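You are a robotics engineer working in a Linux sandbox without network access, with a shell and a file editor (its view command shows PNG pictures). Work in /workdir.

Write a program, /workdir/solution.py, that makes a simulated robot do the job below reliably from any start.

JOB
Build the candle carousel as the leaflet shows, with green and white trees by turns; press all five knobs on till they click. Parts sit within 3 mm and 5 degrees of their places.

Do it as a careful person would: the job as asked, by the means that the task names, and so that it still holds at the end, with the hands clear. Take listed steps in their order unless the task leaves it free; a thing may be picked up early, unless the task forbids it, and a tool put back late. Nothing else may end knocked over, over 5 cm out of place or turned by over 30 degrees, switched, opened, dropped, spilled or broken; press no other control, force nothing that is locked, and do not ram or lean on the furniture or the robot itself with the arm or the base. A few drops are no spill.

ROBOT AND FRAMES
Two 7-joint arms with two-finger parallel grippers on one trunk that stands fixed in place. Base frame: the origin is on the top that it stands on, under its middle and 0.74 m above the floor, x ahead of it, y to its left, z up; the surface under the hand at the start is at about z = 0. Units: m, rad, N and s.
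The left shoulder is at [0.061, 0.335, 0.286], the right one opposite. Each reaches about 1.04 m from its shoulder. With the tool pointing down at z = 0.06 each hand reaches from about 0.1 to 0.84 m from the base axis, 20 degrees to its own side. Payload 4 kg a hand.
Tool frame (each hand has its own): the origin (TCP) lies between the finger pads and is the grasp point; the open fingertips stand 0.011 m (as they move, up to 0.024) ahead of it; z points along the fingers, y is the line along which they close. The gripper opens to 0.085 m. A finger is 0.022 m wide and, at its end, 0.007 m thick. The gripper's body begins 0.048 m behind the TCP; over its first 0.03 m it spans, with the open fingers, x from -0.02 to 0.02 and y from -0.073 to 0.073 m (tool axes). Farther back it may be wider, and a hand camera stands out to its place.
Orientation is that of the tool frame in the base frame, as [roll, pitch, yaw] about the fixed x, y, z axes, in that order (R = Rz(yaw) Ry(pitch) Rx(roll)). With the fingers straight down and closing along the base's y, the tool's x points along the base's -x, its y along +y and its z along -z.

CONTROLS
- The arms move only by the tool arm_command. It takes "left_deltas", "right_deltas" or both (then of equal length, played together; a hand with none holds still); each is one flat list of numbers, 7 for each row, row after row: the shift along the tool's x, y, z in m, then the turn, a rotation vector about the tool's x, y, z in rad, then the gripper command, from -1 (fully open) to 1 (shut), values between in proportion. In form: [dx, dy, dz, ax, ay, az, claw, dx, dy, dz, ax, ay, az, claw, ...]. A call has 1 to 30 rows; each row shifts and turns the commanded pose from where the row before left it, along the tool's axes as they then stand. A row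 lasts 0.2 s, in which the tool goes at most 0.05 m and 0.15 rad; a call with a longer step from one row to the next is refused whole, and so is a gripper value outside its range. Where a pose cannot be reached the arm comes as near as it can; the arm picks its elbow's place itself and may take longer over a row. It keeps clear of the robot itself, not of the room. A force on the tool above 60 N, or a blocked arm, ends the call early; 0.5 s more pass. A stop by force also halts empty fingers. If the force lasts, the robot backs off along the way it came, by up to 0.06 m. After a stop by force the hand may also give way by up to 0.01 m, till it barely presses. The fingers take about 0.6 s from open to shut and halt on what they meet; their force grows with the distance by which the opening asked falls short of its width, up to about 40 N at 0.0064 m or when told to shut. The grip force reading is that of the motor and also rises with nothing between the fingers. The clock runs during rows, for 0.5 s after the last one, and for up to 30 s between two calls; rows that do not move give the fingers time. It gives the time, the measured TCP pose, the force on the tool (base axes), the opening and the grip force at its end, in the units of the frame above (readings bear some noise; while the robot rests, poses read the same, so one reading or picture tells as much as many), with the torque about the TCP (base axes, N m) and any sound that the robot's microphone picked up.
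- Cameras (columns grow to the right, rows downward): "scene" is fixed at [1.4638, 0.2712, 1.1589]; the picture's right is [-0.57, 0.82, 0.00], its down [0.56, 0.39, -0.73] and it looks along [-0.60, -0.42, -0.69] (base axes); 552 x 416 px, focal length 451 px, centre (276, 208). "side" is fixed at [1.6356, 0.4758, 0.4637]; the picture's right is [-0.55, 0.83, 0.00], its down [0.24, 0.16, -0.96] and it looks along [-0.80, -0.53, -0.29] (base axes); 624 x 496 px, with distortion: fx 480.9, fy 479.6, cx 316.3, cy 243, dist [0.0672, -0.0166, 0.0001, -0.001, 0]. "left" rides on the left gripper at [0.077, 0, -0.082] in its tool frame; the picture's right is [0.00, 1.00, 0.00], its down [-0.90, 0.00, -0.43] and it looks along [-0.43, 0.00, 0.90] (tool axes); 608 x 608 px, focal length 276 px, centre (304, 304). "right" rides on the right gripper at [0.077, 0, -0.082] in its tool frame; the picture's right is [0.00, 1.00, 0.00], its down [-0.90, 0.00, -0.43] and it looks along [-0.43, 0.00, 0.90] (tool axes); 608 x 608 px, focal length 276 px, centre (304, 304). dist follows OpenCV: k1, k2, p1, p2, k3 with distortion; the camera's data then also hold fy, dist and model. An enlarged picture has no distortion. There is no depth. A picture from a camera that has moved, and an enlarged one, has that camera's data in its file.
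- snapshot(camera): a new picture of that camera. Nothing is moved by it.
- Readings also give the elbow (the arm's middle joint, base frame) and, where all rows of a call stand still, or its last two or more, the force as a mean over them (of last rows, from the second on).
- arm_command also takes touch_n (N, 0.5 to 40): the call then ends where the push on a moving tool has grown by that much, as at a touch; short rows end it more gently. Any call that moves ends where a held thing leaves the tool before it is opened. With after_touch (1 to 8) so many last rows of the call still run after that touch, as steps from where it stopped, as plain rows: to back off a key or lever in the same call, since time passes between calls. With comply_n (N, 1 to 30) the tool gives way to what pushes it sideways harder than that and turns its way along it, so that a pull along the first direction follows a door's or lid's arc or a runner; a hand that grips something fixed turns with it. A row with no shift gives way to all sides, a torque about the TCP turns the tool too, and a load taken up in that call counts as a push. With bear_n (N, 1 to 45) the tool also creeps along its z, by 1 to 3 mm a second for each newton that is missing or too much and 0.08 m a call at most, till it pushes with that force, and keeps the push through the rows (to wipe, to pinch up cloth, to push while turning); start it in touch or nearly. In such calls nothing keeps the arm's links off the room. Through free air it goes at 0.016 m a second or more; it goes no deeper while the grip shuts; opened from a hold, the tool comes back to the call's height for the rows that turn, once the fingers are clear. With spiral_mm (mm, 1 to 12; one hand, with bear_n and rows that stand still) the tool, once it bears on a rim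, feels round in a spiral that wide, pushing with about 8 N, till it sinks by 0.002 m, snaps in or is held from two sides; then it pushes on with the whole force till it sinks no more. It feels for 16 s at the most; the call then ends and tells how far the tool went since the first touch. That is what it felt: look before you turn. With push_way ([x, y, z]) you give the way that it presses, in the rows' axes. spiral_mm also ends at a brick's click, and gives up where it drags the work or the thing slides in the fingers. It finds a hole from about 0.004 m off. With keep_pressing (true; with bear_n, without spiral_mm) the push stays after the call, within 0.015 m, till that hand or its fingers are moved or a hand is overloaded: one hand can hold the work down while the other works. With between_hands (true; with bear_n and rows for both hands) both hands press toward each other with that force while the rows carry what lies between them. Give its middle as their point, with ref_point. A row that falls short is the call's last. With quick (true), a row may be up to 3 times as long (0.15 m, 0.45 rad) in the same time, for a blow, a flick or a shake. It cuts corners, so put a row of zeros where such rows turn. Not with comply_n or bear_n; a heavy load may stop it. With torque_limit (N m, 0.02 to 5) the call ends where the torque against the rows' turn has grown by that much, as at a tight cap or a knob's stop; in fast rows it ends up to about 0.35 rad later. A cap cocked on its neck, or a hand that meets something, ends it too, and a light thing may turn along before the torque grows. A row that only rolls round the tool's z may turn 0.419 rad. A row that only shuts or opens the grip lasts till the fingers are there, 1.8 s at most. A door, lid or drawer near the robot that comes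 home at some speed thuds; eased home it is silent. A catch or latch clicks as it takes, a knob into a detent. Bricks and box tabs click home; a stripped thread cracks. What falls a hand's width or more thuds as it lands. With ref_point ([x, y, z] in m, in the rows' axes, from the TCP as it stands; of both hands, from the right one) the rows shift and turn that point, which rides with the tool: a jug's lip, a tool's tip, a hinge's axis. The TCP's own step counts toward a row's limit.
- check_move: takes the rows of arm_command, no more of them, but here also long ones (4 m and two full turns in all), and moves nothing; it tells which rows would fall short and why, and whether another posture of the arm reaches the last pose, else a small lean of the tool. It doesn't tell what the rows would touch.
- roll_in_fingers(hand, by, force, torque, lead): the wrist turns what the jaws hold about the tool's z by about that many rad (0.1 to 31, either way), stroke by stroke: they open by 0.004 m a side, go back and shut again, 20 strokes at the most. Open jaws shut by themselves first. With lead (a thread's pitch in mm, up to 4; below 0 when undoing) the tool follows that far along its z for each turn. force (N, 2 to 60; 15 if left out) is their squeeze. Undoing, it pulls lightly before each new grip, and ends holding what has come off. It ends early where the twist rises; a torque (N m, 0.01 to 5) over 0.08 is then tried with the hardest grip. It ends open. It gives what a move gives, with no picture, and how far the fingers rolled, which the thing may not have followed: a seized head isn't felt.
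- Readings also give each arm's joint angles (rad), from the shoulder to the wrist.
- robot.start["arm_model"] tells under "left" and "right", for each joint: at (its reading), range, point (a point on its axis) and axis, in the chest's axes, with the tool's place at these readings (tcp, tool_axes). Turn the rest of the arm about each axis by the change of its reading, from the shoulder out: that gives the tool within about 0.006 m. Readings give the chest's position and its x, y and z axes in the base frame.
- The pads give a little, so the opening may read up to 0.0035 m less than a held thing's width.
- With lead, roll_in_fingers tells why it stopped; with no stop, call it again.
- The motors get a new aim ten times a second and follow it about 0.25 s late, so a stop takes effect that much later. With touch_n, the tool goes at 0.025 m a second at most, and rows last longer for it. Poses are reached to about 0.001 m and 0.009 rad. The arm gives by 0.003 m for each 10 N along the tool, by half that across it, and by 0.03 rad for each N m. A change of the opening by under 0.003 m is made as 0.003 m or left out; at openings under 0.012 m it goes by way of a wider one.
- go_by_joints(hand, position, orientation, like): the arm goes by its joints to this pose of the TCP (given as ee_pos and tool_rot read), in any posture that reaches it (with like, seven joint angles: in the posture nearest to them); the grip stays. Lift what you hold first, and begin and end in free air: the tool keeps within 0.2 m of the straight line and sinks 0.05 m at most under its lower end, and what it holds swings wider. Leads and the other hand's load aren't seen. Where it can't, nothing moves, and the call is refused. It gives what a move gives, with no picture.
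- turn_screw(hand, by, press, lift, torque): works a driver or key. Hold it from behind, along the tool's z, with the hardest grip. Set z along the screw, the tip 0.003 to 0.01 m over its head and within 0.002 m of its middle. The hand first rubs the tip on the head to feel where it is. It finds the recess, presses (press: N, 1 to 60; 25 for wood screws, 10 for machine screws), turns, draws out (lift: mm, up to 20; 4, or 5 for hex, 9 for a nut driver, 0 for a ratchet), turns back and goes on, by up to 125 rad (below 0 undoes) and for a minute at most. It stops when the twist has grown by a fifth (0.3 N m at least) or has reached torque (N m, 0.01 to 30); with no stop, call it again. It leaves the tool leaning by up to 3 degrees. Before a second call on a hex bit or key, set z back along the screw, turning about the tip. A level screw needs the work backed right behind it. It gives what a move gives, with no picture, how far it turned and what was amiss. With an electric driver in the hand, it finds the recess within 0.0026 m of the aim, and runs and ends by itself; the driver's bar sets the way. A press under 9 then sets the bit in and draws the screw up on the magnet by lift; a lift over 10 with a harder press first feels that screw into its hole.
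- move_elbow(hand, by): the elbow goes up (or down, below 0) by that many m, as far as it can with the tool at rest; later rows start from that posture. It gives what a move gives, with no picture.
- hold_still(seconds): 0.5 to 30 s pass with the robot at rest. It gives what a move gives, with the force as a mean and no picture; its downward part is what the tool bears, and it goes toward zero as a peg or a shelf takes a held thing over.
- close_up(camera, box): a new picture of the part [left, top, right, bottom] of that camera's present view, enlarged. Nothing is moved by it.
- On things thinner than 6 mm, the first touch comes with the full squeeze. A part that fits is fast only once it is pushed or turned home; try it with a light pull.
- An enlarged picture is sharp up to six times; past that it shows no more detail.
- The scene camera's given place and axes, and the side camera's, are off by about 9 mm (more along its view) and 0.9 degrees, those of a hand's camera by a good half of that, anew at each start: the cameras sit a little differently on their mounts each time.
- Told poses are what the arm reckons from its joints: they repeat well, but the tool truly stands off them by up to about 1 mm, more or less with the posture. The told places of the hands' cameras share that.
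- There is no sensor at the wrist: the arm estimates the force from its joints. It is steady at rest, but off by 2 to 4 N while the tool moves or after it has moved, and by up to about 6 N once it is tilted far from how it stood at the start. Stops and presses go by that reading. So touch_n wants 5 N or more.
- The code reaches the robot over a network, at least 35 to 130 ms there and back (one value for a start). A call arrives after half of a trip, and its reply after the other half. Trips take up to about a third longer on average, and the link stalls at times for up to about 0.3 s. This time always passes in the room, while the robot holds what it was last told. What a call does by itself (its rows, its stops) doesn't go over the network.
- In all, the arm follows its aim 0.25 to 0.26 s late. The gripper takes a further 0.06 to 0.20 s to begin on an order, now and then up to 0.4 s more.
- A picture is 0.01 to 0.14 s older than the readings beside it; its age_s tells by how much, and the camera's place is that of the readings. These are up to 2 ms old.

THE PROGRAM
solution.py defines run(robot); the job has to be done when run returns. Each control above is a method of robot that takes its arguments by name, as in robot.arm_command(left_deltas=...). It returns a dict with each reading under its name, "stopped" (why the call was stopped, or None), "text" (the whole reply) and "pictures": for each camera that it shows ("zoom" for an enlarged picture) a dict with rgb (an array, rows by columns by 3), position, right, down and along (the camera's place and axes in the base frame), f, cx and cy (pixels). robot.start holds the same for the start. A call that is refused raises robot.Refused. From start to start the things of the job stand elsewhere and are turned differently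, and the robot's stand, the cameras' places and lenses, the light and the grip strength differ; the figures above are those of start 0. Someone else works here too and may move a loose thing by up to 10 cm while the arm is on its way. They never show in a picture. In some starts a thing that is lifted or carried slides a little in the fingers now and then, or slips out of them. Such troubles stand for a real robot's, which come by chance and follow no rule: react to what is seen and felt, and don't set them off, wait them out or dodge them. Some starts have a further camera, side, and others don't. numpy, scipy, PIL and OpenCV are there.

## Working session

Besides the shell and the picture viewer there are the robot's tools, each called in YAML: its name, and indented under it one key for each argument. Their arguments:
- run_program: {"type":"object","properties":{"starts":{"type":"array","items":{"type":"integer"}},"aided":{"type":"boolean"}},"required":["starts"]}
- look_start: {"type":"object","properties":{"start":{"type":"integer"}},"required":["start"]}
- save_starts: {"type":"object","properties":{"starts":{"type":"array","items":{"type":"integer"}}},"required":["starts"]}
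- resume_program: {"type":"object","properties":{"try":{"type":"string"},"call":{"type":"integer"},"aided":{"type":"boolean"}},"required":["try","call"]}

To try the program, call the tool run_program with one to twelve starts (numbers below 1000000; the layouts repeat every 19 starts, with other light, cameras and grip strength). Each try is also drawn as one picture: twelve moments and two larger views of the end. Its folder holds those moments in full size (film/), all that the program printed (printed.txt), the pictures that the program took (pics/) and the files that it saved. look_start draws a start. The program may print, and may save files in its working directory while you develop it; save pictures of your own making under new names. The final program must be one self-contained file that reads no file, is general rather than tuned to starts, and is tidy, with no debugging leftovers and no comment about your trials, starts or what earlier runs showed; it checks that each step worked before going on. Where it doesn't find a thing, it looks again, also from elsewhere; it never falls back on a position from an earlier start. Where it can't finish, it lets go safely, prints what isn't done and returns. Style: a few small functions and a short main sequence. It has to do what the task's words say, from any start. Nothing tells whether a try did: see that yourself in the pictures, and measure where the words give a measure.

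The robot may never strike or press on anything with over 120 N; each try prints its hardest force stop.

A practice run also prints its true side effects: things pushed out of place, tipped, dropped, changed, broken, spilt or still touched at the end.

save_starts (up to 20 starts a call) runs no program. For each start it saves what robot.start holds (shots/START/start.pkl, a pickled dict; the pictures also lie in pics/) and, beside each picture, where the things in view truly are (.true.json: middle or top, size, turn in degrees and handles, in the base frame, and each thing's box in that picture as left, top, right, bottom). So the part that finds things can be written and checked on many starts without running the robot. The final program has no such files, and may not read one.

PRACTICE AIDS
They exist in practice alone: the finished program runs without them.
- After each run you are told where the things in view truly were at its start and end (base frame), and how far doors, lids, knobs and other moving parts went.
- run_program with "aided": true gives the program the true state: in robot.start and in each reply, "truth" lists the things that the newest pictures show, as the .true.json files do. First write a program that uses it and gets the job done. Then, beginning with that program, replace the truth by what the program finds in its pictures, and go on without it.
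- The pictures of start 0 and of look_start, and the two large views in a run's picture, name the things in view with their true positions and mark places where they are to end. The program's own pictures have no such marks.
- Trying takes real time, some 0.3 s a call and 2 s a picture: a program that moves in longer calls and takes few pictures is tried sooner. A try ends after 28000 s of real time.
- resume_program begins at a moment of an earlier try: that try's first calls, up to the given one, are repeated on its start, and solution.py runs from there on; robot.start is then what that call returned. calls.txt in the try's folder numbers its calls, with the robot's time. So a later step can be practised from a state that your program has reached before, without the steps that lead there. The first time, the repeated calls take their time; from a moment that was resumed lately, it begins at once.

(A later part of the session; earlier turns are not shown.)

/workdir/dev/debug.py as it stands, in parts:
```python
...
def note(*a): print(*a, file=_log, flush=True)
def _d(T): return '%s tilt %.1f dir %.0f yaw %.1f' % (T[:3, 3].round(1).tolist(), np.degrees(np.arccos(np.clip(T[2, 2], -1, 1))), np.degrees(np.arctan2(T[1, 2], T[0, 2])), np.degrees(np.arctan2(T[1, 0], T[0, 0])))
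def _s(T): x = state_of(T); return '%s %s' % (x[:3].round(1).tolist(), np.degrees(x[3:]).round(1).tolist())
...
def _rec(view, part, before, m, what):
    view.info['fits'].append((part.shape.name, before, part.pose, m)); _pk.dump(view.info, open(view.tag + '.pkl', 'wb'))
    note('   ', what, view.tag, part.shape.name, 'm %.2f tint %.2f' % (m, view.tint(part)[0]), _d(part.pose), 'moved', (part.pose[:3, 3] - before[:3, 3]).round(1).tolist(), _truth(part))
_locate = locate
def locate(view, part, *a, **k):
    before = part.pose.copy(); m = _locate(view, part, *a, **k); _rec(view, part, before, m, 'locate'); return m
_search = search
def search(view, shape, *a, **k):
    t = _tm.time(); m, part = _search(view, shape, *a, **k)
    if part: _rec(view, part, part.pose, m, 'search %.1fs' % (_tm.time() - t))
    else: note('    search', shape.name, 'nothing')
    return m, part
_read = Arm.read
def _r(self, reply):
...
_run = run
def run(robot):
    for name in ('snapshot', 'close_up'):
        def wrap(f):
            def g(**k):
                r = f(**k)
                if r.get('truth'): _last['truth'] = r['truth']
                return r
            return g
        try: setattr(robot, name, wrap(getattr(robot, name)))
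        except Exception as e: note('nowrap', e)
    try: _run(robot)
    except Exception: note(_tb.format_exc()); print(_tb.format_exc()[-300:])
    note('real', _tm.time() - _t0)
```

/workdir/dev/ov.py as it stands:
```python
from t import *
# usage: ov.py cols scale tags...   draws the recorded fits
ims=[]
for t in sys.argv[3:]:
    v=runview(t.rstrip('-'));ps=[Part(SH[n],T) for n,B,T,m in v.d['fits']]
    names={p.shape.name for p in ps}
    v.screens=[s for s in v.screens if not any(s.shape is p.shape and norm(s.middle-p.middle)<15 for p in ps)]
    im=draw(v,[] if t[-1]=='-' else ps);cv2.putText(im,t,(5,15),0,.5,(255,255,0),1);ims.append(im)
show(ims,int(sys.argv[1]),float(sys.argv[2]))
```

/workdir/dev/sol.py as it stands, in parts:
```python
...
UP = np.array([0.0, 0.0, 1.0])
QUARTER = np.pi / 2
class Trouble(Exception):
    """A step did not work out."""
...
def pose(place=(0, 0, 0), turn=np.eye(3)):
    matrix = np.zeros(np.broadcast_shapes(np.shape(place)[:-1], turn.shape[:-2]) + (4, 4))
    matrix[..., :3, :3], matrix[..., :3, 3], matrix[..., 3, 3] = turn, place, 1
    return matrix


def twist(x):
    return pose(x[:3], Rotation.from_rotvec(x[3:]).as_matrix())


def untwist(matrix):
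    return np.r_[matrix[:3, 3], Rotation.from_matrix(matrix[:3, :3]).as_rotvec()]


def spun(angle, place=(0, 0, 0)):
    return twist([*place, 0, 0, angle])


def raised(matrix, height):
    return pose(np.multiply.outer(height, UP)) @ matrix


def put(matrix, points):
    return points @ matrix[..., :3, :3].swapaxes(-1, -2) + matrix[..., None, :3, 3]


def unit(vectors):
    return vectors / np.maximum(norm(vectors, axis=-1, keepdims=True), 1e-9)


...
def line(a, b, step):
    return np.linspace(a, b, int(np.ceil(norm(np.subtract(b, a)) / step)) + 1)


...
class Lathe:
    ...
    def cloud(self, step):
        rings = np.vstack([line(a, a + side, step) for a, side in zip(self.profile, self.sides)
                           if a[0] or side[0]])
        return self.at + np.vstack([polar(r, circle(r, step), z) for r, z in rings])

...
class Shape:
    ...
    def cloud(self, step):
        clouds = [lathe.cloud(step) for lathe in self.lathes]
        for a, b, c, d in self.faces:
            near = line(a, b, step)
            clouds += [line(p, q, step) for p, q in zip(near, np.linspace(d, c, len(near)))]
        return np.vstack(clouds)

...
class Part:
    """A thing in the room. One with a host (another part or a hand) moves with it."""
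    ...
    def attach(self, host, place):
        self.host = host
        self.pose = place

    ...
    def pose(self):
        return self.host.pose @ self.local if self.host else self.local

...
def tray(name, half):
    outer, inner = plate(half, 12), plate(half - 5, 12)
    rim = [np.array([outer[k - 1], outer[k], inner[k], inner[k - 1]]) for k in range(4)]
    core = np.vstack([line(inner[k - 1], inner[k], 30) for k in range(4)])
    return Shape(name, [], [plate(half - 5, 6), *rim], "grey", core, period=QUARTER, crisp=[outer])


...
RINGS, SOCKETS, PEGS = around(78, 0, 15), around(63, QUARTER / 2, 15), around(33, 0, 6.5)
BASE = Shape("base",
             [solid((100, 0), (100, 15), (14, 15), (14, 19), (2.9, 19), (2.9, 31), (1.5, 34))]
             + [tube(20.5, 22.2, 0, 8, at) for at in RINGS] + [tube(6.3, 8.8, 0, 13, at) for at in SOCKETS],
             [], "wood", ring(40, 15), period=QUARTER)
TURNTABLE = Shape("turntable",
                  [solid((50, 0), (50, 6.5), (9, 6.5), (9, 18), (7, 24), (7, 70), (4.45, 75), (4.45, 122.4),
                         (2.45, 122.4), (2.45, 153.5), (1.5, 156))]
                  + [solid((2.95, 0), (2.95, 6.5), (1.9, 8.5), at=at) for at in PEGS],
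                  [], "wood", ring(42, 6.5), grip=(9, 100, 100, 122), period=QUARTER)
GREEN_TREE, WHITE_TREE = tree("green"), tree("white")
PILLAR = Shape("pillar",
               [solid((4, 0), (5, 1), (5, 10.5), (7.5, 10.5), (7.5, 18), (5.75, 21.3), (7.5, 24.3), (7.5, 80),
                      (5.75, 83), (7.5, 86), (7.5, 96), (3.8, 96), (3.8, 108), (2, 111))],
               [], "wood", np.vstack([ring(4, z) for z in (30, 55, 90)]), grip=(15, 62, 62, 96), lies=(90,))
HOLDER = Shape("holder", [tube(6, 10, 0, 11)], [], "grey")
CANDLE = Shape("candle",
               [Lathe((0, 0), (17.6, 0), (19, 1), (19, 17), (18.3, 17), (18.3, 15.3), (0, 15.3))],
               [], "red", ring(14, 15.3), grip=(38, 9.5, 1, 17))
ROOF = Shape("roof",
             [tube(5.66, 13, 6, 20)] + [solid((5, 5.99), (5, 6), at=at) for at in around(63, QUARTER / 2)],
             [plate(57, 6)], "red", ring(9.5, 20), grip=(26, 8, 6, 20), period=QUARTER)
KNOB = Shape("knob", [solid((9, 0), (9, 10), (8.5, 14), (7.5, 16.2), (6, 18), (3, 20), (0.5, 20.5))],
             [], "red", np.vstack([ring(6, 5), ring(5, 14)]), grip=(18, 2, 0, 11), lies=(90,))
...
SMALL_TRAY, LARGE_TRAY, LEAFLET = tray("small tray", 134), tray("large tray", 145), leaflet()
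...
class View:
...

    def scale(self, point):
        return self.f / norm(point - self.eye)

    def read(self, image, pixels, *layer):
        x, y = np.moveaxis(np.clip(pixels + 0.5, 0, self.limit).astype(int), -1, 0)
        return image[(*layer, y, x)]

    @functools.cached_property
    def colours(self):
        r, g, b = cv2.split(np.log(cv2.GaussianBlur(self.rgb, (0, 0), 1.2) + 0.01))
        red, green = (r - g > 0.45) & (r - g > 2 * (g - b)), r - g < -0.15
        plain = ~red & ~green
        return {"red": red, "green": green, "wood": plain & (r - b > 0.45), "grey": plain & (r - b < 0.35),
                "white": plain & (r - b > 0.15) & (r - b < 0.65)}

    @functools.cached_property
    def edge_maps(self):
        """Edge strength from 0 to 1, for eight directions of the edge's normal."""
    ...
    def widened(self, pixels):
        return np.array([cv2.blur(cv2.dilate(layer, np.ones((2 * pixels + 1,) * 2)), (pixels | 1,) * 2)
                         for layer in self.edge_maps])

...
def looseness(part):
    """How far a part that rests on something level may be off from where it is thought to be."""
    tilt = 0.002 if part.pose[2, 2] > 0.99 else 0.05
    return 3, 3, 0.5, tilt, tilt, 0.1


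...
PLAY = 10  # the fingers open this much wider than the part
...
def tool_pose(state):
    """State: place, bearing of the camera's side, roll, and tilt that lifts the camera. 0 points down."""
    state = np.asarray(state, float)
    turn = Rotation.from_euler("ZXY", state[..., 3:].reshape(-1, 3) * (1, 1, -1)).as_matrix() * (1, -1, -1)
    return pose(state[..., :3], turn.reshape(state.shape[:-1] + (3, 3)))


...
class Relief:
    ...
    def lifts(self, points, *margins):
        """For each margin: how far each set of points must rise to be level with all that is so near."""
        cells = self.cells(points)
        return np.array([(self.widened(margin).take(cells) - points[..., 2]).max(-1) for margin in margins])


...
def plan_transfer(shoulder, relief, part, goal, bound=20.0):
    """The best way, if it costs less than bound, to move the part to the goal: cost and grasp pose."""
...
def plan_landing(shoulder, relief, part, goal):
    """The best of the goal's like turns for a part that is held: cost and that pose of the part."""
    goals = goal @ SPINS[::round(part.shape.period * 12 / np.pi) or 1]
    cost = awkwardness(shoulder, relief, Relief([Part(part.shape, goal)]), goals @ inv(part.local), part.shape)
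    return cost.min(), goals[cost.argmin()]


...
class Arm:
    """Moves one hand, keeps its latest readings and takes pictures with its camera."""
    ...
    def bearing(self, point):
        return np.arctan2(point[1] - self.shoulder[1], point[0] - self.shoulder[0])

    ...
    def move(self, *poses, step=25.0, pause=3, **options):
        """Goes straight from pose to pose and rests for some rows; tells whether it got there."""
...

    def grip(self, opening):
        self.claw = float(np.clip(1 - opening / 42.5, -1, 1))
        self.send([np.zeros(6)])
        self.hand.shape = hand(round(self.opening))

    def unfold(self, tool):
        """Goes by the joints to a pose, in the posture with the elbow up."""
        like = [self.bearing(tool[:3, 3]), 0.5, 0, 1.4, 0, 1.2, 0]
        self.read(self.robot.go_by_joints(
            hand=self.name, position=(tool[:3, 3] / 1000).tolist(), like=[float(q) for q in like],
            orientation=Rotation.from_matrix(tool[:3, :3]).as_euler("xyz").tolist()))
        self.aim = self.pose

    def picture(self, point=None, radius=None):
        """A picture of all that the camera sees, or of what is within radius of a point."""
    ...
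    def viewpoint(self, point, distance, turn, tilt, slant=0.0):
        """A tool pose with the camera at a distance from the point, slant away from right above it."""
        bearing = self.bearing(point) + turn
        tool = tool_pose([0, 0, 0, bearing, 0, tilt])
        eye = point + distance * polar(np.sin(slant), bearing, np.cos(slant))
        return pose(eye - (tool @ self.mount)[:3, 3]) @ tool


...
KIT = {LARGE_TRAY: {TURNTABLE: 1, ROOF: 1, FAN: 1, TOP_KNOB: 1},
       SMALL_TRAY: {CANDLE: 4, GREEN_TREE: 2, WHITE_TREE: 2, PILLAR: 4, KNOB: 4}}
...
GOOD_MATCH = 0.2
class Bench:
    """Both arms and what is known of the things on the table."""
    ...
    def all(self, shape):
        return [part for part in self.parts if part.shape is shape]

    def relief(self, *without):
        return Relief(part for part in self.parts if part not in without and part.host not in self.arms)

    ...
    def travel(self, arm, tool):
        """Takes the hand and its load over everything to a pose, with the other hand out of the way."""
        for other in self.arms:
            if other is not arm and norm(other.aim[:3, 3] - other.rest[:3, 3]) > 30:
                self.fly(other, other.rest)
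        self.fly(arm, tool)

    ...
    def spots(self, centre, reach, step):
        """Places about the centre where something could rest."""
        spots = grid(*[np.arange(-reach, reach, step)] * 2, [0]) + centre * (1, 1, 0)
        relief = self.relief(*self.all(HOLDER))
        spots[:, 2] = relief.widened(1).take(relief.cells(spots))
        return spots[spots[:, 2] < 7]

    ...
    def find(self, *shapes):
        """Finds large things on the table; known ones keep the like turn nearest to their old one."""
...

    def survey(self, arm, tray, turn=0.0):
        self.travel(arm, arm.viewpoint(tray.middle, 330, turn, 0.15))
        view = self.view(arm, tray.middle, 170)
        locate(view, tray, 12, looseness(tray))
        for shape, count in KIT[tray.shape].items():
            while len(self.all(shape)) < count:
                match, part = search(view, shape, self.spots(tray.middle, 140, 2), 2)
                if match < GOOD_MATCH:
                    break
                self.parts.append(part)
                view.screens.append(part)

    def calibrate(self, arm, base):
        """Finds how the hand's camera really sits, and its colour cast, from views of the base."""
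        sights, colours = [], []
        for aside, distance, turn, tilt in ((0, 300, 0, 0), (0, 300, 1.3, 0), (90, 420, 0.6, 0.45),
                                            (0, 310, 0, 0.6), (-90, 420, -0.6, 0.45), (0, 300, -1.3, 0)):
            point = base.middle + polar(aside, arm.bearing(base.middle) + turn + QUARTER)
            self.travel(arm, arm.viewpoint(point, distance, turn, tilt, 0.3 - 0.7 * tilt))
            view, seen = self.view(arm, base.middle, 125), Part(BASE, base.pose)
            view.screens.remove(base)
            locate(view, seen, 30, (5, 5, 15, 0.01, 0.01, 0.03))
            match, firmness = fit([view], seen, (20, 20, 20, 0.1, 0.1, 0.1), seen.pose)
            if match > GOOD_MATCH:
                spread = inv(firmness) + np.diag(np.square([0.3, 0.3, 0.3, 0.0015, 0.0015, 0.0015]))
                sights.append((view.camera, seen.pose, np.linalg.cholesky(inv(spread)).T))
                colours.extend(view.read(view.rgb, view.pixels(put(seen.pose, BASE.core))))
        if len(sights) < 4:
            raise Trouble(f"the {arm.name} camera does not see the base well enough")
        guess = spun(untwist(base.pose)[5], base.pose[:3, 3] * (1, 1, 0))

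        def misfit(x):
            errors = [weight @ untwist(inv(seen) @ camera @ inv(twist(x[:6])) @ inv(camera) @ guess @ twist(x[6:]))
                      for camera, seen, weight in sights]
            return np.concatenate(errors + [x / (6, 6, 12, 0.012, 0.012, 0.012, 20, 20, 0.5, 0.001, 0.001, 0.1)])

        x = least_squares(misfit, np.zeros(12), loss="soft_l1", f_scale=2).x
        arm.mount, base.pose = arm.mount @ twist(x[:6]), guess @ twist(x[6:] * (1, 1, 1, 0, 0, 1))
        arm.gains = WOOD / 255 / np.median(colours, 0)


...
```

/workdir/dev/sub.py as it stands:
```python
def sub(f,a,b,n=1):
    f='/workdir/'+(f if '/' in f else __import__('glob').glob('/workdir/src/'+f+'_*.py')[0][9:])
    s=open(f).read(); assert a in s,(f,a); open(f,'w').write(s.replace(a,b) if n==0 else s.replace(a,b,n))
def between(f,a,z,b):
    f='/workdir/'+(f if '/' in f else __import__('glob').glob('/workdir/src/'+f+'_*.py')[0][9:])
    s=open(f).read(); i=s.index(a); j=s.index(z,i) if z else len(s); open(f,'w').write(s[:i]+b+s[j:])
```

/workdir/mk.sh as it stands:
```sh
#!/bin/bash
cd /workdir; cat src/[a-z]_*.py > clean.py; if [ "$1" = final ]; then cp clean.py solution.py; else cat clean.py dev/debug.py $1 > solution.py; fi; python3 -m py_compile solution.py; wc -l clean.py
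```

```bash
cd /workdir && PYTHONPATH=dev python3 - <<'E'
from sub import *
between('c','        red, green = (r - g > 0.45)','\n    @functools.cached_property\n    def edge_maps','''        red, green = (r - g > 0.6) & (r - g > 1.5 * (g - b)), r - g < -0.2
        plain, pale = ~red & ~green, r - b < 0.55
        return {"red": red, "green": green, "wood": plain & (r - b > 0.48),
                "grey": plain & pale & (g < -0.5), "white": plain & pale & (g > -1.2)}
''')
sub('b','''    core = np.vstack([line(inner[k - 1], inner[k], 30) for k in range(4)])''','''    core = np.vstack([line(inner[k - 1], inner[k], 30) for k in range(4)]) * (0.98, 0.98, 1)''')
sub('f','''            view, seen = self.view(arm, base.middle, 125), Part(BASE, base.pose)
            view.screens.remove(base)
            locate(view, seen, 30, (5, 5, 15, 0.01, 0.01, 0.03))
''','''            view = self.view(arm, base.middle, 125)
            view.screens.remove(base)
            seen = max((Part(BASE, pose(view.camera[:3, 2] * depth) @ base.pose) for depth in range(-20, 21, 10)),
                       key=lambda trial: locate(view, trial, 24, (5, 5, 5, 0.01, 0.01, 0.03)))
''')
sub('f','''            errors = [weight @ untwist(inv(seen) @ camera @ inv(twist(x[:6])) @ inv(camera) @ guess @ twist(x[6:]))
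                      for camera, seen, weight in sights]
            return np.concatenate(errors + [x / (6, 6, 12, 0.012, 0.012, 0.012, 20, 20, 0.5, 0.001, 0.001, 0.1)])

        x = least_squares(misfit, np.zeros(12), loss="soft_l1", f_scale=2).x
        arm.mount, base.pose = arm.mount @ twist(x[:6]), guess @ twist(x[6:] * (1, 1, 1, 0, 0, 1))
''','''            truly = guess @ spun(x[8], (*x[6:8], 0))
            errors = [weight @ untwist(inv(seen) @ camera @ inv(twist(x[:6])) @ inv(camera) @ truly)
                      for camera, seen, weight in sights]
            return np.concatenate(errors + [x[:6] / (6, 6, 12, 0.012, 0.012, 0.012)])

        x = least_squares(misfit, np.zeros(9), loss="soft_l1", f_scale=2).x
        arm.mount, base.pose = arm.mount @ twist(x[:6]), guess @ spun(x[8], (*x[6:8], 0))
''')
sub('f','relief.widened(1).take','relief.widened(2).take')
between('f','    def survey','    def calibrate','''    def survey(self, arm, tray, turn=0.0):
        self.travel(arm, arm.viewpoint(tray.middle, 350, turn, 0.25))
        view = self.view(arm, tray.middle, 200)
        locate(view, tray, 12, looseness(tray))
        for shape, count in KIT[tray.shape].items():
            while len(self.all(shape)) < count:
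                match, part = search(view, shape, self.spots(tray.middle, 140, 2), 2)
                if match < GOOD_MATCH:
                    break
                self.parts.append(part)
                view.screens.append(part)
                if shape is PILLAR and part.pose[2, 2] > 0.99:
                    self.parts.append(Part(HOLDER, part.pose, tray))

''')
between('f','def run(robot)',None,'')
E
cat > src/g_work.py <<'E'
# ---------------------------------------------------------------- handling

HOVER = 22  # a held part waits this far above its seat while the camera looks at both
TOUCH = 6


def clearance(bench, tool, *carried):
    """How far the tool must rise from this pose for the hand and its load to be above all that is near."""
    points = put(tool, np.vstack([put(part.local, part.shape.cloud(4)) for part in carried]))
    return max(bench.relief().lifts(points, 4)[0], 0)


def choose(bench, goal):
    """The arm, loose part and grasp that bring a part of the goal's shape to the goal most easily."""
    bound, best = 20.0, None
    for part in sorted(bench.loose(goal.shape), key=lambda part: norm(part.middle - goal.middle)):
        relief = bench.relief(part)
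        for arm in sorted(bench.arms, key=lambda arm: norm(arm.shoulder - part.middle)):
            cost, grasp = plan_transfer(arm.shoulder, relief, part, goal.pose, bound)
            if grasp is not None:
                bound, best = cost - 1.5, (arm, part, grasp)
    return best


def take(bench, arm, part, grasp):
    """Looks at the part from above, goes down around it and grips it."""
    width, hold, expected = part.shape.grip[0], inv(part.pose) @ grasp, part.middle
    arm.grip(width + PLAY)
    height = clearance(bench, grasp, arm.hand) + 15
    bench.travel(arm, raised(grasp, height))
    view = bench.view(arm, part.middle, part.shape.size + 25)
    if locate(view, part, 8, looseness(part)) < GOOD_MATCH or norm(part.middle - expected) > 4:
        raise Trouble(f"the {part.shape.name} is not where it was")
    grasp = part.pose @ hold
    if not (arm.move(raised(grasp, height), pause=0) and arm.lower(grasp, 5)):
        arm.move(raised(grasp, height))
        raise Trouble(f"something is in the way of the {part.shape.name}")
    arm.grip(0)
    if abs(arm.opening - width) > 2.5:
        arm.grip(width + PLAY)
        arm.move(raised(grasp, height))
        raise Trouble(f"the fingers missed the {part.shape.name}")
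    part.attach(arm, part.pose)
    part.local = centred(part.local)
    arm.load = part


def centred(local):
    """A part's pose in the tool frame once the pads have pushed its axis into the plane between them."""
    axis = local[:3, 2]
    lean = Rotation.from_rotvec(np.cross(axis, unit(axis * (1, 0, 1)))).as_matrix()
    return pose(local[:3, 3] * (1, 0, 1), lean @ local[:3, :3])


def sight(bench, arm, goal):
    """Measures the held part and the goal's host in one picture."""
    part, host = arm.load, goal.host
    if abs(arm.opening - part.shape.grip[0]) > 2.5:
        raise Trouble(f"the {part.shape.name} slipped out of the fingers")
    view = bench.view(arm, (part.pose[:3, 3] + goal.pose[:3, 3]) / 2, max(part.shape.size + 20, 65))
    match = locate(view, part, 4, (0.7, 0.3, 0.3, 0.01, 0.02, 0.01 + 0.02 * bool(part.shape.period)), arm.pose)
    match = min(match, locate(view, host, 4, (2, 2, 0.2, 0.002, 0.002, 0.05), pose(host.pose[:3, 3])))
    if match < GOOD_MATCH / 2:
        raise Trouble(f"the {part.shape.name} and its place are not both to be seen")


def insert(bench, arm, goal):
    """Carries the held part over the goal and lowers it until it sits."""
    part = arm.load
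    cost, place = plan_landing(arm.shoulder, bench.relief(), part, goal.pose)
    if cost == np.inf:
        raise Trouble(f"the {part.shape.name} is held the wrong way")
    goal.pose = place
    height = max(clearance(bench, place @ inv(part.local), part), 8) + HOVER
    bench.travel(arm, raised(place @ inv(part.local), height))
    for _ in range(3):
        sight(bench, arm, goal)
        tool = goal.pose @ inv(part.local)
        arm.move(raised(tool, height), raised(tool, height - HOVER + 4), pause=1)
        arm.lower(raised(tool, -0.7), 1.5)
        if arm.pose[2, 3] < tool[2, 3] + 2.5:
            return
        arm.move(raised(tool, height))
    raise Trouble(f"the {part.shape.name} does not go into its place")


def release(bench, arm, host):
    """Lets go of the held part and lifts the hand clear."""
    part, arm.load = arm.load, None
    part.attach(host, part.pose)
    arm.grip(part.shape.grip[0] + PLAY)
    arm.move(raised(arm.aim, clearance(bench, arm.aim, arm.hand) + 15))
    return part


def install(bench, shape, host, seat):
    goal = Part(shape, host.pose @ seat, host)
    arm, part, grasp = choose(bench, goal)
    take(bench, arm, part, grasp)
    insert(bench, arm, goal)
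    release(bench, arm, host)
    part.pose = goal.pose
    view = bench.view(arm, part.middle, part.shape.size + 25)
    locate(view, part, 3, (1, 1, 1, 0.02, 0.02, 0.05))
    part.pose = goal.pose
    return part


def swing(bench, turntable):
    """Gives the turntable half a turn, by its shaft."""
    arm = bench.left
    arm.grip(TURNTABLE.grip[0] + PLAY)
    tools = lambda turn: tool_pose([*put(turntable.pose, 124 * UP)[0], arm.bearing(turntable.middle) + turn, 0, 0])
    bench.travel(arm, raised(tools(QUARTER), 70))
    locate(bench.view(arm, turntable.middle, 100), turntable, 4, (2, 2, 0.2, 0.005, 0.005, 0.05))
    arm.move(raised(tools(QUARTER), 70), pause=0)
    arm.lower(tools(QUARTER), 5)
    arm.grip(0)
    arm.move(tools(0), tools(-QUARTER))
    arm.grip(TURNTABLE.grip[0] + PLAY)
    arm.move(raised(arm.aim, 70))
    turntable.pose = turntable.pose @ spun(np.pi)
    locate(bench.view(arm, turntable.middle, 100), turntable, 4, (2, 2, 0.2, 0.005, 0.005, 0.05))


def run(robot):
    bench = Bench(robot)
    for arm in bench.arms:
        arm.move(raised(arm.aim, max(370 - arm.aim[2, 3], 0)))
    for arm in bench.arms:
        arm.unfold(arm.rest)
    bench.find(BASE)
    base = bench.all(BASE)[0]
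    for arm in bench.right, bench.left:
        bench.calibrate(arm, base)
    bench.find(LEAFLET, SMALL_TRAY, LARGE_TRAY)
    for arm, tray in ((bench.right, SMALL_TRAY), (bench.left, LARGE_TRAY)):
        bench.survey(arm, bench.all(tray)[0])
    turntable = install(bench, TURNTABLE, base, pose(19 * UP))
    for _ in range(2):
        pegs = sorted(PEGS, key=lambda peg: norm(put(turntable.pose, peg)[0] - bench.right.shoulder))[:2]
        for peg in pegs:
            install(bench, GREEN_TREE if abs(peg[0]) > 1 else WHITE_TREE, turntable, pose(peg))
        if _ == 0:
            swing(bench, turntable)
    pillars = [install(bench, PILLAR, base, pose(socket + 2.5 * UP)) for socket in SOCKETS]
    for place in RINGS:
        install(bench, CANDLE, base, pose(place))
    install(bench, ROOF, base, pose(113.5 * UP))
    for pillar in pillars:
        install(bench, KNOB, pillar, pose(102 * UP))
E
PYTHONPATH=dev python3 - <<'E'
from sub import *
sub('e','''    def grip(self''','''    def lower(self, tool, step):
        """Goes to the pose by feel; tells whether it got there."""
        return self.move(tool, step=step, touch_n=TOUCH)

    def grip(self''')
sub('f','''    def relief(self''','''    def loose(self, shape):
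        return [part for part in self.all(shape) if not part.host]

    def relief(self''')
sub('dev/debug.py','''_read = Arm.read''','''_choose = choose
def choose(bench, goal):
    t = _tm.time(); r = _choose(bench, goal); note('CHOOSE', goal.shape.name, 'goal', _d(goal.pose), r and (r[0].name, _d(r[1].pose), 'grasp', _s(r[2])), '%.1fs' % (_tm.time() - t)); return r
_read = Arm.read''')
sub('dev/debug.py','''m = _locate(view, part, *a, **k); _rec(view, part, before, m, 'locate'); return m''','''m = _locate(view, part, *a, **k)
    if _sys._getframe(1).f_code.co_name != '<lambda>': _rec(view, part, before, m, 'locate')
    return m''')
E
./mk.sh
```

```text
956 clean.py
```

run_program:
  starts: [0,9]
  aided: true

```text
start 0: the program ran to its end; ended at 374 s after 188 calls; force stops 0; side effects: car tree1 is still touched; picture: runs/013_start0/film.png
truly, at the start (base frame, m): carousel base middle [0.624, -0.03, 0.017], turned 93.0 degrees; carousel turntable middle [0.545, 0.173, 0.084], turned 0.0 degrees; wooden tree middle [0.607, -0.405, 0.033], turned 0.0 degrees; carousel pillar middle [0.54, -0.405, 0.063], turned 0.0 degrees; carousel candle middle [0.74, -0.405, 0.015], turned 0.0 degrees; wooden tree middle [0.577, -0.275, 0.033], turned -51.0 degrees; carousel pillar middle [0.54, -0.338, 0.063], turned 0.0 degrees; carousel candle middle [0.74, -0.338, 0.015], turned 0.0 degrees; wooden tree middle [0.595, -0.341, 0.033], turned 171.0 degrees; carousel pillar middle [0.54, -0.272, 0.063], turned 0.0 degrees; carousel candle middle [0.74, -0.272, 0.015], turned 0.0 degrees; wooden tree middle [0.636, -0.246, 0.033], turned -103.0 degrees; carousel pillar middle [0.54, -0.205, 0.063], turned 0.0 degrees; carousel candle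 middle [0.74, -0.205, 0.015], turned 0.0 degrees; carousel roof middle [0.554, 0.327, 0.016], turned 90.0 degrees; carousel fan middle [0.69, 0.21, 0.018], turned 0.0 degrees
truly, at the end (base frame, m): carousel base middle [0.624, -0.028, 0.017], turned 93.0 degrees; carousel turntable middle [0.625, -0.028, 0.097], turned 100.0 degrees; wooden tree middle [0.607, -0.405, 0.033], turned 0.0 degrees; carousel pillar middle [0.54, -0.405, 0.063], turned 0.0 degrees; carousel candle middle [0.74, -0.405, 0.015], turned 0.0 degrees; wooden tree middle [0.591, -0.03, 0.082], turned 130.0 degrees; carousel pillar middle [0.54, -0.338, 0.063], turned 0.0 degrees; carousel candle middle [0.74, -0.338, 0.015], turned 0.0 degrees; wooden tree middle [0.619, 0.005, 0.053], turned -89.0 degrees; carousel pillar middle [0.54, -0.272, 0.063], turned 0.0 degrees; carousel candle middle [0.74, -0.272, 0.015], turned 0.0 degrees; wooden tree middle [0.657, -0.022, 0.053], turned -165.0 degrees; carousel pillar middle [0.54, -0.205, 0.063], turned 0.0 degrees; carousel candle middle [0.74, -0.205, 0.015], turned 0.0 degrees; carousel roof middle [0.554, 0.327, 0.016], turned 90.0 degrees; carousel fan middle [0.69, 0.21, 0.018], turned 0.0 degrees
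^^^^^^^^^^^^^^^^^^^^^^^
  File "solution.py", line 905, in install
    insert(bench, arm, goal)
    ~~~~~~^^^^^^^^^^^^^^^^^^
  File "solution.py", line 889, in insert
    raise Trouble(f"the {part.shape.name} does not go into its place")
<run_path>.Trouble: the white tree does not go into its place

start 9: the program ran to its end; ended at 198 s after 94 calls; force stops 0; side effects: none; picture: runs/013_start9/film.png
truly, at the start (base frame, m): carousel base middle [0.59, 0.013, 0.017], turned 96.0 degrees; carousel turntable middle [0.545, 0.223, 0.084], turned 0.0 degrees; wooden tree middle [0.607, -0.355, 0.033], turned 0.0 degrees; carousel pillar middle [0.54, -0.355, 0.063], turned 0.0 degrees; carousel candle middle [0.74, -0.355, 0.015], turned 0.0 degrees; wooden tree middle [0.596, -0.234, 0.033], turned -38.0 degrees; carousel pillar middle [0.54, -0.288, 0.063], turned 0.0 degrees; carousel candle middle [0.74, -0.288, 0.015], turned 0.0 degrees; wooden tree middle [0.607, -0.288, 0.033], turned 0.0 degrees; carousel pillar middle [0.54, -0.222, 0.063], turned 0.0 degrees; carousel candle middle [0.74, -0.222, 0.015], turned 0.0 degrees; wooden tree middle [0.607, -0.155, 0.033], turned 0.0 degrees; carousel pillar middle [0.54, -0.155, 0.063], turned 0.0 degrees; carousel candle middle [0.74, -0.155, 0.015], turned 0.0 degrees; carousel roof middle [0.554, 0.377, 0.016], turned 90.0 degrees; carousel fan middle [0.69, 0.26, 0.018], turned 0.0 degrees
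truly, at the end (base frame, m): carousel base middle [0.59, 0.013, 0.017], turned 96.0 degrees; carousel turntable middle [0.543, 0.259, 0.084], turned 1.0 degrees; wooden tree middle [0.607, -0.355, 0.033], turned 0.0 degrees; carousel pillar middle [0.54, -0.355, 0.063], turned 0.0 degrees; carousel candle middle [0.74, -0.355, 0.015], turned 0.0 degrees; wooden tree middle [0.596, -0.234, 0.033], turned -38.0 degrees; carousel pillar middle [0.54, -0.288, 0.063], turned 0.0 degrees; carousel candle middle [0.74, -0.288, 0.015], turned 0.0 degrees; wooden tree middle [0.607, -0.288, 0.033], turned 0.0 degrees; carousel pillar middle [0.54, -0.222, 0.063], turned 0.0 degrees; carousel candle middle [0.74, -0.222, 0.015], turned 0.0 degrees; wooden tree middle [0.607, -0.155, 0.033], turned 0.0 degrees; carousel pillar middle [0.54, -0.155, 0.063], turned 0.0 degrees; carousel candle middle [0.74, -0.155, 0.015], turned 0.0 degrees; carousel roof middle [0.554, 0.377, 0.016], turned 90.0 degrees; carousel fan middle [0.69, 0.26, 0.018], turned 0.0 degrees
URNTABLE, base, pose(19 * UP))
  File "solution.py", line 904, in install
    take(bench, arm, part, grasp)
    ~~~~^^^^^^^^^^^^^^^^^^^^^^^^^
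  File "solution.py", line 838, in take
    raise Trouble(f"the {part.shape.name} is not where it was")
<run_path>.Trouble: the turntable is not where it was
```

```bash
cd /workdir; cat > lg <<'E'
#!/bin/bash
# lg RUN START FROM_PATTERN [N]
sed -n "/$3/,\$p" /workdir/runs/$1_start$2/log.txt | sed 's/moved \[0.0, 0.0, 0.0\]//; s/ q \[[^]]*\]//; s/-0\.0\b/0/g; s/\.0\b//g; s/, / /g; s/  */ /g' | head -${4:-1000} | cut -c1-${5:-260}
E
chmod +x lg; grep CAL runs/013*/log.txt | cut -c1-200; ./lg 013 0 CHOOSE | grep -v 'by fly'
```

```text
runs/013_start0/log.txt:CAL right [-1.9, 3.4, -0.1, 2.7, -5.9, -7.0] [623.4, -30.3, 0.0] tilt 0.0 dir 0 yaw 3.5 TRUE err [-0.6, -0.3, -0.0] tilt 0 yaw 93.0 gains [1.04 1.01 0.96]
runs/013_start0/log.txt:CAL left [1.6, 5.5, 4.9, 1.0, -8.1, -7.3] [624.0, -30.1, 0.0] tilt 0.0 dir 0 yaw 3.5 TRUE err [-0.0, -0.1, -0.0] tilt 0 yaw 93.0 gains [0.99 0.94 0.89]
runs/013_start9/log.txt:CAL right [-1.8, 3.1, -20.8, -3.5, -1.7, -0.8] [590.2, 12.7, 0.0] tilt 0.0 dir 0 yaw 5.5 TRUE err [0.2, -0.3, 0.0] tilt 0 yaw 96.0 gains [1.1  1.09 1.03]
runs/013_start9/log.txt:CAL left [6.4, -3.5, 3.1, 5.0, 2.0, -0.2] [589.9, 12.9, 0.0] tilt 0.0 dir 0 yaw 5.5 TRUE err [-0.1, -0.1, 0.0] tilt 0 yaw 96.0 gains [0.95 0.97 0.96]
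CHOOSE turntable goal [624 -30.1 19] tilt 0 dir 0 yaw 3.5 ('left' '[545.3 173.3 6.4] tilt 0 dir 180 yaw 0' 'grasp' '[544.2 171.5 131.3] [60 0 5]') 0.3s
 l t194 1 [582.9 266.8 261.4] [-7.8 0.3 14.3] err [0.9 0.6 -0.6] F [0.1 -0.3 -1.2] w 19.6 by take
v019 left by take zoom 1.5 real 238
 locate v019 turntable m 0.53 tint 1.00 [545.5 173.3 6.4] tilt 0.1 dir 150 yaw -0.2 moved [0.2 0 0] TRUE err [0.4 0.4 0.4] tilt 0 yaw 0
 l t201 1 [545.4 172.7 145.5] [60.1 0 5.3] err [1.2 1.2 -0.7] F [-0.8 1.3 0.5] w 19.6 by take
 l t203 7 {'touch_n': 6} [545.7 173.3 130.5] [60.1 0 5.3] err [1.5 1.8 -0.7] F [-0.9 1.1 0.4] w 19.6 by lower
 l t204 1 [545.7 173.3 130.4] [60.1 0 5.3] err [1.5 1.8 -0.8] F [-0.9 1.3 0.5] w 8.8 by take
v020 left by sight zoom 2.3 real 253
 locate v020 turntable m 0.41 tint 1.00 [626.4 -28.2 54.2] tilt 0.3 dir -177 yaw -86.3 moved [0.1 0.3 0] TRUE err [1 0.8 0.2] tilt 0 yaw -86
 locate v020 base m 0.55 tint 1.00 [624.2 -29.9 -0.2] tilt 0 dir 162 yaw 3.5 moved [0.2 0.1 -0.2] TRUE err [0.1 0.1 -0.2] tilt 0 yaw 93
 l t212 3 [626.1 -28.6 160.5] [-26.1 0.1 5.6] err [2 1.5 -1.3] F [-0.1 0.4 -1.7] w 8.8 by insert
 l t216 17 {'touch_n': 6} [626.4 -29.3 143.4] [-26.2 -0.3 5.5] err [2.3 0.8 1.3] F [-1.4 -1 2.8] w 8.8 by lower
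 l t217 1 [626.6 -29 143.3] [-26.2 -0.4 5.5] err [2.5 1.1 1.2] F [-0.1 0.2 0.2] w 18.8 by release
 l t219 5 [626.1 -29.1 180.2] [-26.1 0.3 5.4] err [2 1 -0.8] F [-0.7 0.7 -0.1] w 18.8 by release
v021 left by install zoom 1.7 real 267
 locate v021 turntable m 0.48 tint 1.00 [623.9 -29.3 19.4] tilt 0.2 dir -40 yaw -86.2 moved [-0.3 0.7 0.6] TRUE err [0.1 0.6 0.4] tilt 0 yaw -86
CHOOSE white tree goal [591.2 -31.9 25.3] tilt 0 dir 162 yaw -86.5 ('right' '[636.5 -245.8 5] tilt 0 dir 97 yaw 0' 'grasp' '[639.4 -240.8 34.3] [60 0 -20]') 0.7s
 r t221 1 [470.9 -429.3 369.7] [0 0.1 0.1] err [0.9 0.7 -0.3] F [0.9 0.4 0.3] w 33.5 by take
v022 right by take zoom 2.5 real 285
 locate v022 white tree m 0.35 tint 1.00 [635.4 -246.8 5.5] tilt 0 dir 3 yaw 0 moved [-1.1 -1 0.4] TRUE err [-0.6 -0.8 -1] tilt 0 yaw -103
 r t240 1 [639.1 -239.9 49.7] [60 0 -19.8] err [0.8 1.8 -0.1] F [2.2 -2 1.3] w 33.5 by take
 r t242 6 {'touch_n': 6} [639.1 -240.3 34.9] [60 0 -19.8] err [0.8 1.4 0.1] F [1.3 -1.6 1.7] w 33.5 by lower
 r t243 1 [639.2 -240.3 35.1] [60 0 -19.8] err [0.9 1.4 0.3] F [1.2 -1.5 1.8] w 24 by take
v023 right by sight zoom 2.4 real 305
 locate v023 white tree m 0.39 tint 0.28 [592.5 -30.8 56.8] tilt 0.5 dir -148 yaw 108.4 moved [0.6 -0.1 0.3] TRUE err [1.3 0.1 -0.7] tilt 0 yaw 6
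 locate v023 turntable m 0.44 tint 0.69 [623.9 -29.8 19] tilt 0 dir -138 yaw -86.2 moved [-0.2 0.2 0.2] TRUE err [-0.1 0.2 0] tilt 0 yaw -86
 r t253 3 [582.9 -29.3 68.1] [169 0 -19.7] err [-0.2 1.1 0.7] F [1 0.8 1.6] w 24 by insert
 r t256 12 {'touch_n': 6} [583.7 -28.9 54.8] [169 0 -19.8] err [0.6 1.5 0.6] F [1.4 0.8 1.4] w 24 by lower
 r t257 1 [583.3 -29.1 54.4] [169 0 -19.8] err [0.2 1.3 0.2] F [0.7 0.8 0.5] w 33.5 by release
 r t259 4 [583 -29 79.4] [169 0 -19.8] err [-0.1 1.4 0.3] F [2.5 0.5 0.3] w 33.5 by release
v024 right by install zoom 2.7 real 316
 locate v024 white tree m 0.39 tint 0.88 [590.1 -30 26.1] tilt 0.5 dir -17 yaw 108.8 moved [-0.9 2 0.6] TRUE err [0.3 0 -0.4] tilt 0 yaw 6
CHOOSE green tree goal [626.1 -62.7 25.5] tilt 0 dir -138 yaw -86.2 ('right' '[595.2 -341.2 5] tilt 0 dir 21 yaw 0' 'grasp' '[601.1 -341.2 34.3] [0 0 -20]') 0.5s
 r t260 1 [582.9 -29 79.4] [169 0 -19.8] err [-0.2 1.4 0.3] F [2.4 0.6 0.3] w 33.5 by take
v025 right by take zoom 2.5 real 327
 locate v025 green tree m 0.43 tint 1.00 [593.6 -340.7 5.3] tilt 0 dir -7 yaw 0 moved [-1.6 0.5 0.3] TRUE err [-1.4 0.3 -1.2] tilt 0 yaw 171
 r t272 1 [600.7 -339.2 49.3] [0 0.1 -20] err [1.2 1.5 -0.4] F [1.7 -2.3 -0.3] w 33.5 by take
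 r t273 6 {'touch_n': 6} [600.8 -339.4 34.2] [0 0.1 -20] err [1.3 1.3 -0.5] F [1.1 -1.9 0.9] w 33.5 by lower
 r t275 1 [600.9 -339.4 34.3] [0 0.1 -20] err [1.4 1.3 -0.4] F [1.2 -1.8 1.1] w 23.6 by take
v026 right by sight zoom 2.4 real 346
 locate v026 green tree m 0.40 tint 1.00 [626.5 -60.5 56.6] tilt 0.4 dir -54 yaw -86.3 moved [0 0.7 0.4] TRUE err [0.6 2.4 -0.9] tilt 0 yaw 85
 locate v026 turntable m 0.36 tint 0.81 [623.4 -29.8 19.1] tilt 0 dir -149 yaw -86.9 moved [-0.5 0 0.1] TRUE err [0.4 0.2 0.1] tilt 0 yaw -89
 r t283 3 [625.8 -69.3 67.4] [-86.6 0.1 -20.1] err [0.3 1.4 0.7] F [0.5 0.7 -0.3] w 23.6 by insert
 r t286 12 {'touch_n': 6} [626.3 -68.9 54.1] [-86.6 0.2 -20.1] err [0.8 1.8 0.6] F [0.4 -0.6 1] w 23.6 by lower
 r t288 1 [626.3 -68.9 54.2] [-86.6 0.2 -20.1] err [0.8 1.8 0.7] F [0.4 -0.6 1.2] w 34.4 by release
 r t289 4 [625.9 -69 76.3] [-86.6 0.2 -20.1] err [0.4 1.7 0.2] F [0.3 1.7 0.8] w 34.4 by release
v027 right by install zoom 2.6 real 357
 locate v027 green tree m 0.46 tint 1.00 [626.1 -61.9 25.6] tilt 0.3 dir 101 yaw -86.9 moved [0.9 0.9 0] TRUE err [0.1 1.3 -0.9] tilt 0 yaw 85
 l t290 1 [470.1 430.7 369.6] [0.4 0.1 0.3] err [0.1 0.7 -0.4] F [0.8 1.6 -1.1] w 18.8 by swing
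v028 left by swing zoom 2.3 real 376
 locate v028 turntable m 0.50 tint 0.81 [623.5 -30 19.1] tilt 0.1 dir 75 yaw -86.4 moved [0.1 -0.2 0] TRUE err [0.5 0.2 0.1] tilt 0 yaw -86
 l t310 1 [626.3 -27.5 210.7] [57.2 -0.1 0.1] err [2.8 2.2 -2.4] F [0.1 1.2 0.3] w 18.8 by swing
 l t315 18 {'touch_n': 6} [626.6 -27.3 140.4] [57.1 -0.1 0.1] err [3.1 2.4 -2.7] F [0.4 1.7 1.4] w 18.8 by lower
 l t316 1 [626.6 -27.3 140.4] [57.1 -0.1 0.1] err [3.1 2.4 -2.7] F [0.1 1.9 1.4] w 8.8 by swing
 l t322 29 [626.5 -26.9 140.9] [-122.6 -0.2 -0.3] err [3 2.8 -2.2] F [-0.9 1.3 3.9] w 8.8 by swing
 l t323 1 [627.3 -27.3 139.7] [-122.6 0.2 -0.2] err [3.8 2.4 -3.4] F [0.3 1.3 1] w 18.4 by swing
 l t325 6 [626.4 -27.2 209.8] [-122.6 0.3 -0.2] err [2.9 2.5 -3.3] F [0.3 0.8 0.5] w 18.4 by swing
v029 left by swing zoom 2.2 real 414
 locate v029 turntable m 0.44 tint 0.81 [625.3 -27.2 19.1] tilt 0.1 dir 156 yaw 93.3 moved [1.8 2.7 0] TRUE err [1.2 0.8 0.1] tilt 0 yaw 100
CHOOSE white tree goal [592.3 -29.1 25.6] tilt 0.1 dir 156 yaw 93.3 ('right' '[577.3 -274.9 5] tilt 0 dir 139 yaw 0' 'grasp' '[586.1 -274.9 34.4] [0 0 -20]') 0.4s
 r t327 1 [471.5 -430.2 368.7] [0.3 0 0.1] err [1.5 -0.2 -1.3] F [0.4 -0.7 -0.1] w 34.4 by take
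v030 right by take zoom 2.6 real 433
 locate v030 white tree m 0.31 tint 1.00 [576 -274.8 5.6] tilt 0 dir -114 yaw 0 moved [-1.3 0 0.6] TRUE err [-1 0.2 -0.9] tilt 0 yaw -51
 r t346 1 [585.6 -273 48.9] [0.2 0.3 -19.8] err [0.8 1.8 -1.1] F [0.1 -1.7 -0.2] w 34.4 by take
 r t348 6 {'touch_n': 6} [585.8 -273.2 33.9] [0.2 0.3 -19.8] err [1 1.6 -1.1] F [0.7 -1.1 1.2] w 34.4 by lower
 r t350 1 [585.9 -273.2 34] [0.2 0.3 -19.8] err [1.1 1.6 -1] F [0.7 -1 1.4] w 24 by take
v031 right by sight zoom 2.5 real 454
 locate v031 white tree m 0.39 tint 0.09 [591.5 -27.4 56.4] tilt 0.2 dir -94 yaw 168.6 moved [-0.1 0 -0.1] TRUE err [1.5 -0.5 -0.1] tilt 0 yaw 129
 locate v031 turntable m 0.37 tint 0.56 [624.9 -27.8 19.2] tilt 0 dir -155 yaw 93.2 moved [-0.4 -0.6 0] TRUE err [0.8 0.2 0.2] tilt 0 yaw 100
 r t360 3 [581.6 -26.4 66.5] [168.9 -0.1 -19.7] err [-0.7 1.3 -0.1] F [1.6 0.1 0.8] w 23.6 by insert
 r t362 12 {'touch_n': 6} [581.7 -25.9 61.4] [168.9 0 -19.7] err [-0.6 1.8 8.1] F [1.5 0.6 2.2] w 23.6 stopped in row 7 (right hand): the force on the tool changed by as much as was asked; the commanded pose now lies on the row's line as far along as the tool 
 r t363 4 [582.7 -27.9 84.5] [168.4 0 -19.7] err [0.4 -0.2 -0.1] F [1 0.9 0] w 23.6 by insert
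v032 right by sight zoom 2.5 real 466
 locate v032 white tree m 0.43 tint 0.22 [592.4 -29.9 56.1] tilt 0.1 dir -123 yaw 168 TRUE err [1.3 0.1 0.6] tilt 0 yaw 129
 locate v032 turntable m 0.37 tint 0.56 [625 -27.8 19.2] tilt 0 dir -149 yaw 93.4 moved [0.1 0 0.1] TRUE err [0 0.2 0.2] tilt 0 yaw 100
 r t365 3 [581.8 -28.6 65.9] [168.5 0 -19.7] err [-0.6 -0.8 -0.7] F [-0.1 -0.4 1] w 23.6 by insert
 r t367 12 {'touch_n': 6} [582.1 -28.2 61.4] [168.4 0 -19.7] err [-0.3 -0.4 8] F [-0.1 -0.4 1.9] w 23.6 stopped in row 7 (right hand): the force on the tool changed by as much as was asked; the commanded pose now lies on the row's line as far along as the tool
 r t368 4 [582.7 -28 84.4] [168.9 0 -19.7] err [0.3 -0.2 -0.2] F [0.4 0.2 1.5] w 23.6 by insert
v033 right by sight zoom 2.5 real 478
 locate v033 white tree m 0.42 tint 0.19 [592.4 -29.9 56] tilt 0.2 dir -134 yaw 168.4 moved [0 0 0] TRUE err [1.4 0.1 -0.5] tilt 0 yaw 129
 locate v033 turntable m 0.36 tint 0.56 [625 -27.5 19.2] tilt 0 dir -137 yaw 93.3 moved [0 0.3 0] TRUE err [0 0.5 0.2] tilt 0 yaw 100
 r t370 3 [582.1 -27.2 66.7] [168.9 0 -19.8] err [-0.3 0.3 0.1] F [0.9 1.2 1.4] w 23.6 by insert
 r t372 12 {'touch_n': 6} [582.8 -27.1 61.6] [168.9 0 -19.7] err [0.4 0.4 8.2] F [0.1 1.1 2.4] w 23.6 stopped in row 7 (right hand): the force on the tool changed by as much as was asked; the commanded pose now lies on the row's line as far along as the tool g
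 r t373 4 [582.5 -27.9 84.3] [169 0.1 -19.6] err [0.1 -0.4 -0.3] F [1.7 0 0.6] w 23.6 by insert
Traceback (most recent call last):
 File "solution.py" line 1032 in run
 try: _run(robot)
 ~~~~^^^^^^^
 File "solution.py" line 948 in run
 install(bench GREEN_TREE if abs(peg[0]) > 1 else WHITE_TREE turntable pose(peg))
 ~~~~~~~^^^^^^^^^^^^^^^^^^^^^^^^^^^^^^^^^^^^^^^^^^^^^^^^^^^^^^^^^^^^^^^^^^^^^^^^^^^^
 File "solution.py" line 905 in install
 insert(bench arm goal)
 ~~~~~~^^^^^^^^^^^^^^^^^^
 File "solution.py" line 889 in insert
 raise Trouble(f"the {part.shape.name} does not go into its place")
<run_path>.Trouble: the white tree does not go into its place

real 488.3911030292511
```

```bash
cd /workdir/dev && python3 ov.py 3 1 013.0/v020 013.0/v022 013.0/v023 013.0/v029 013.0/v031 013.0/v031-
```

```text
(no output)
```

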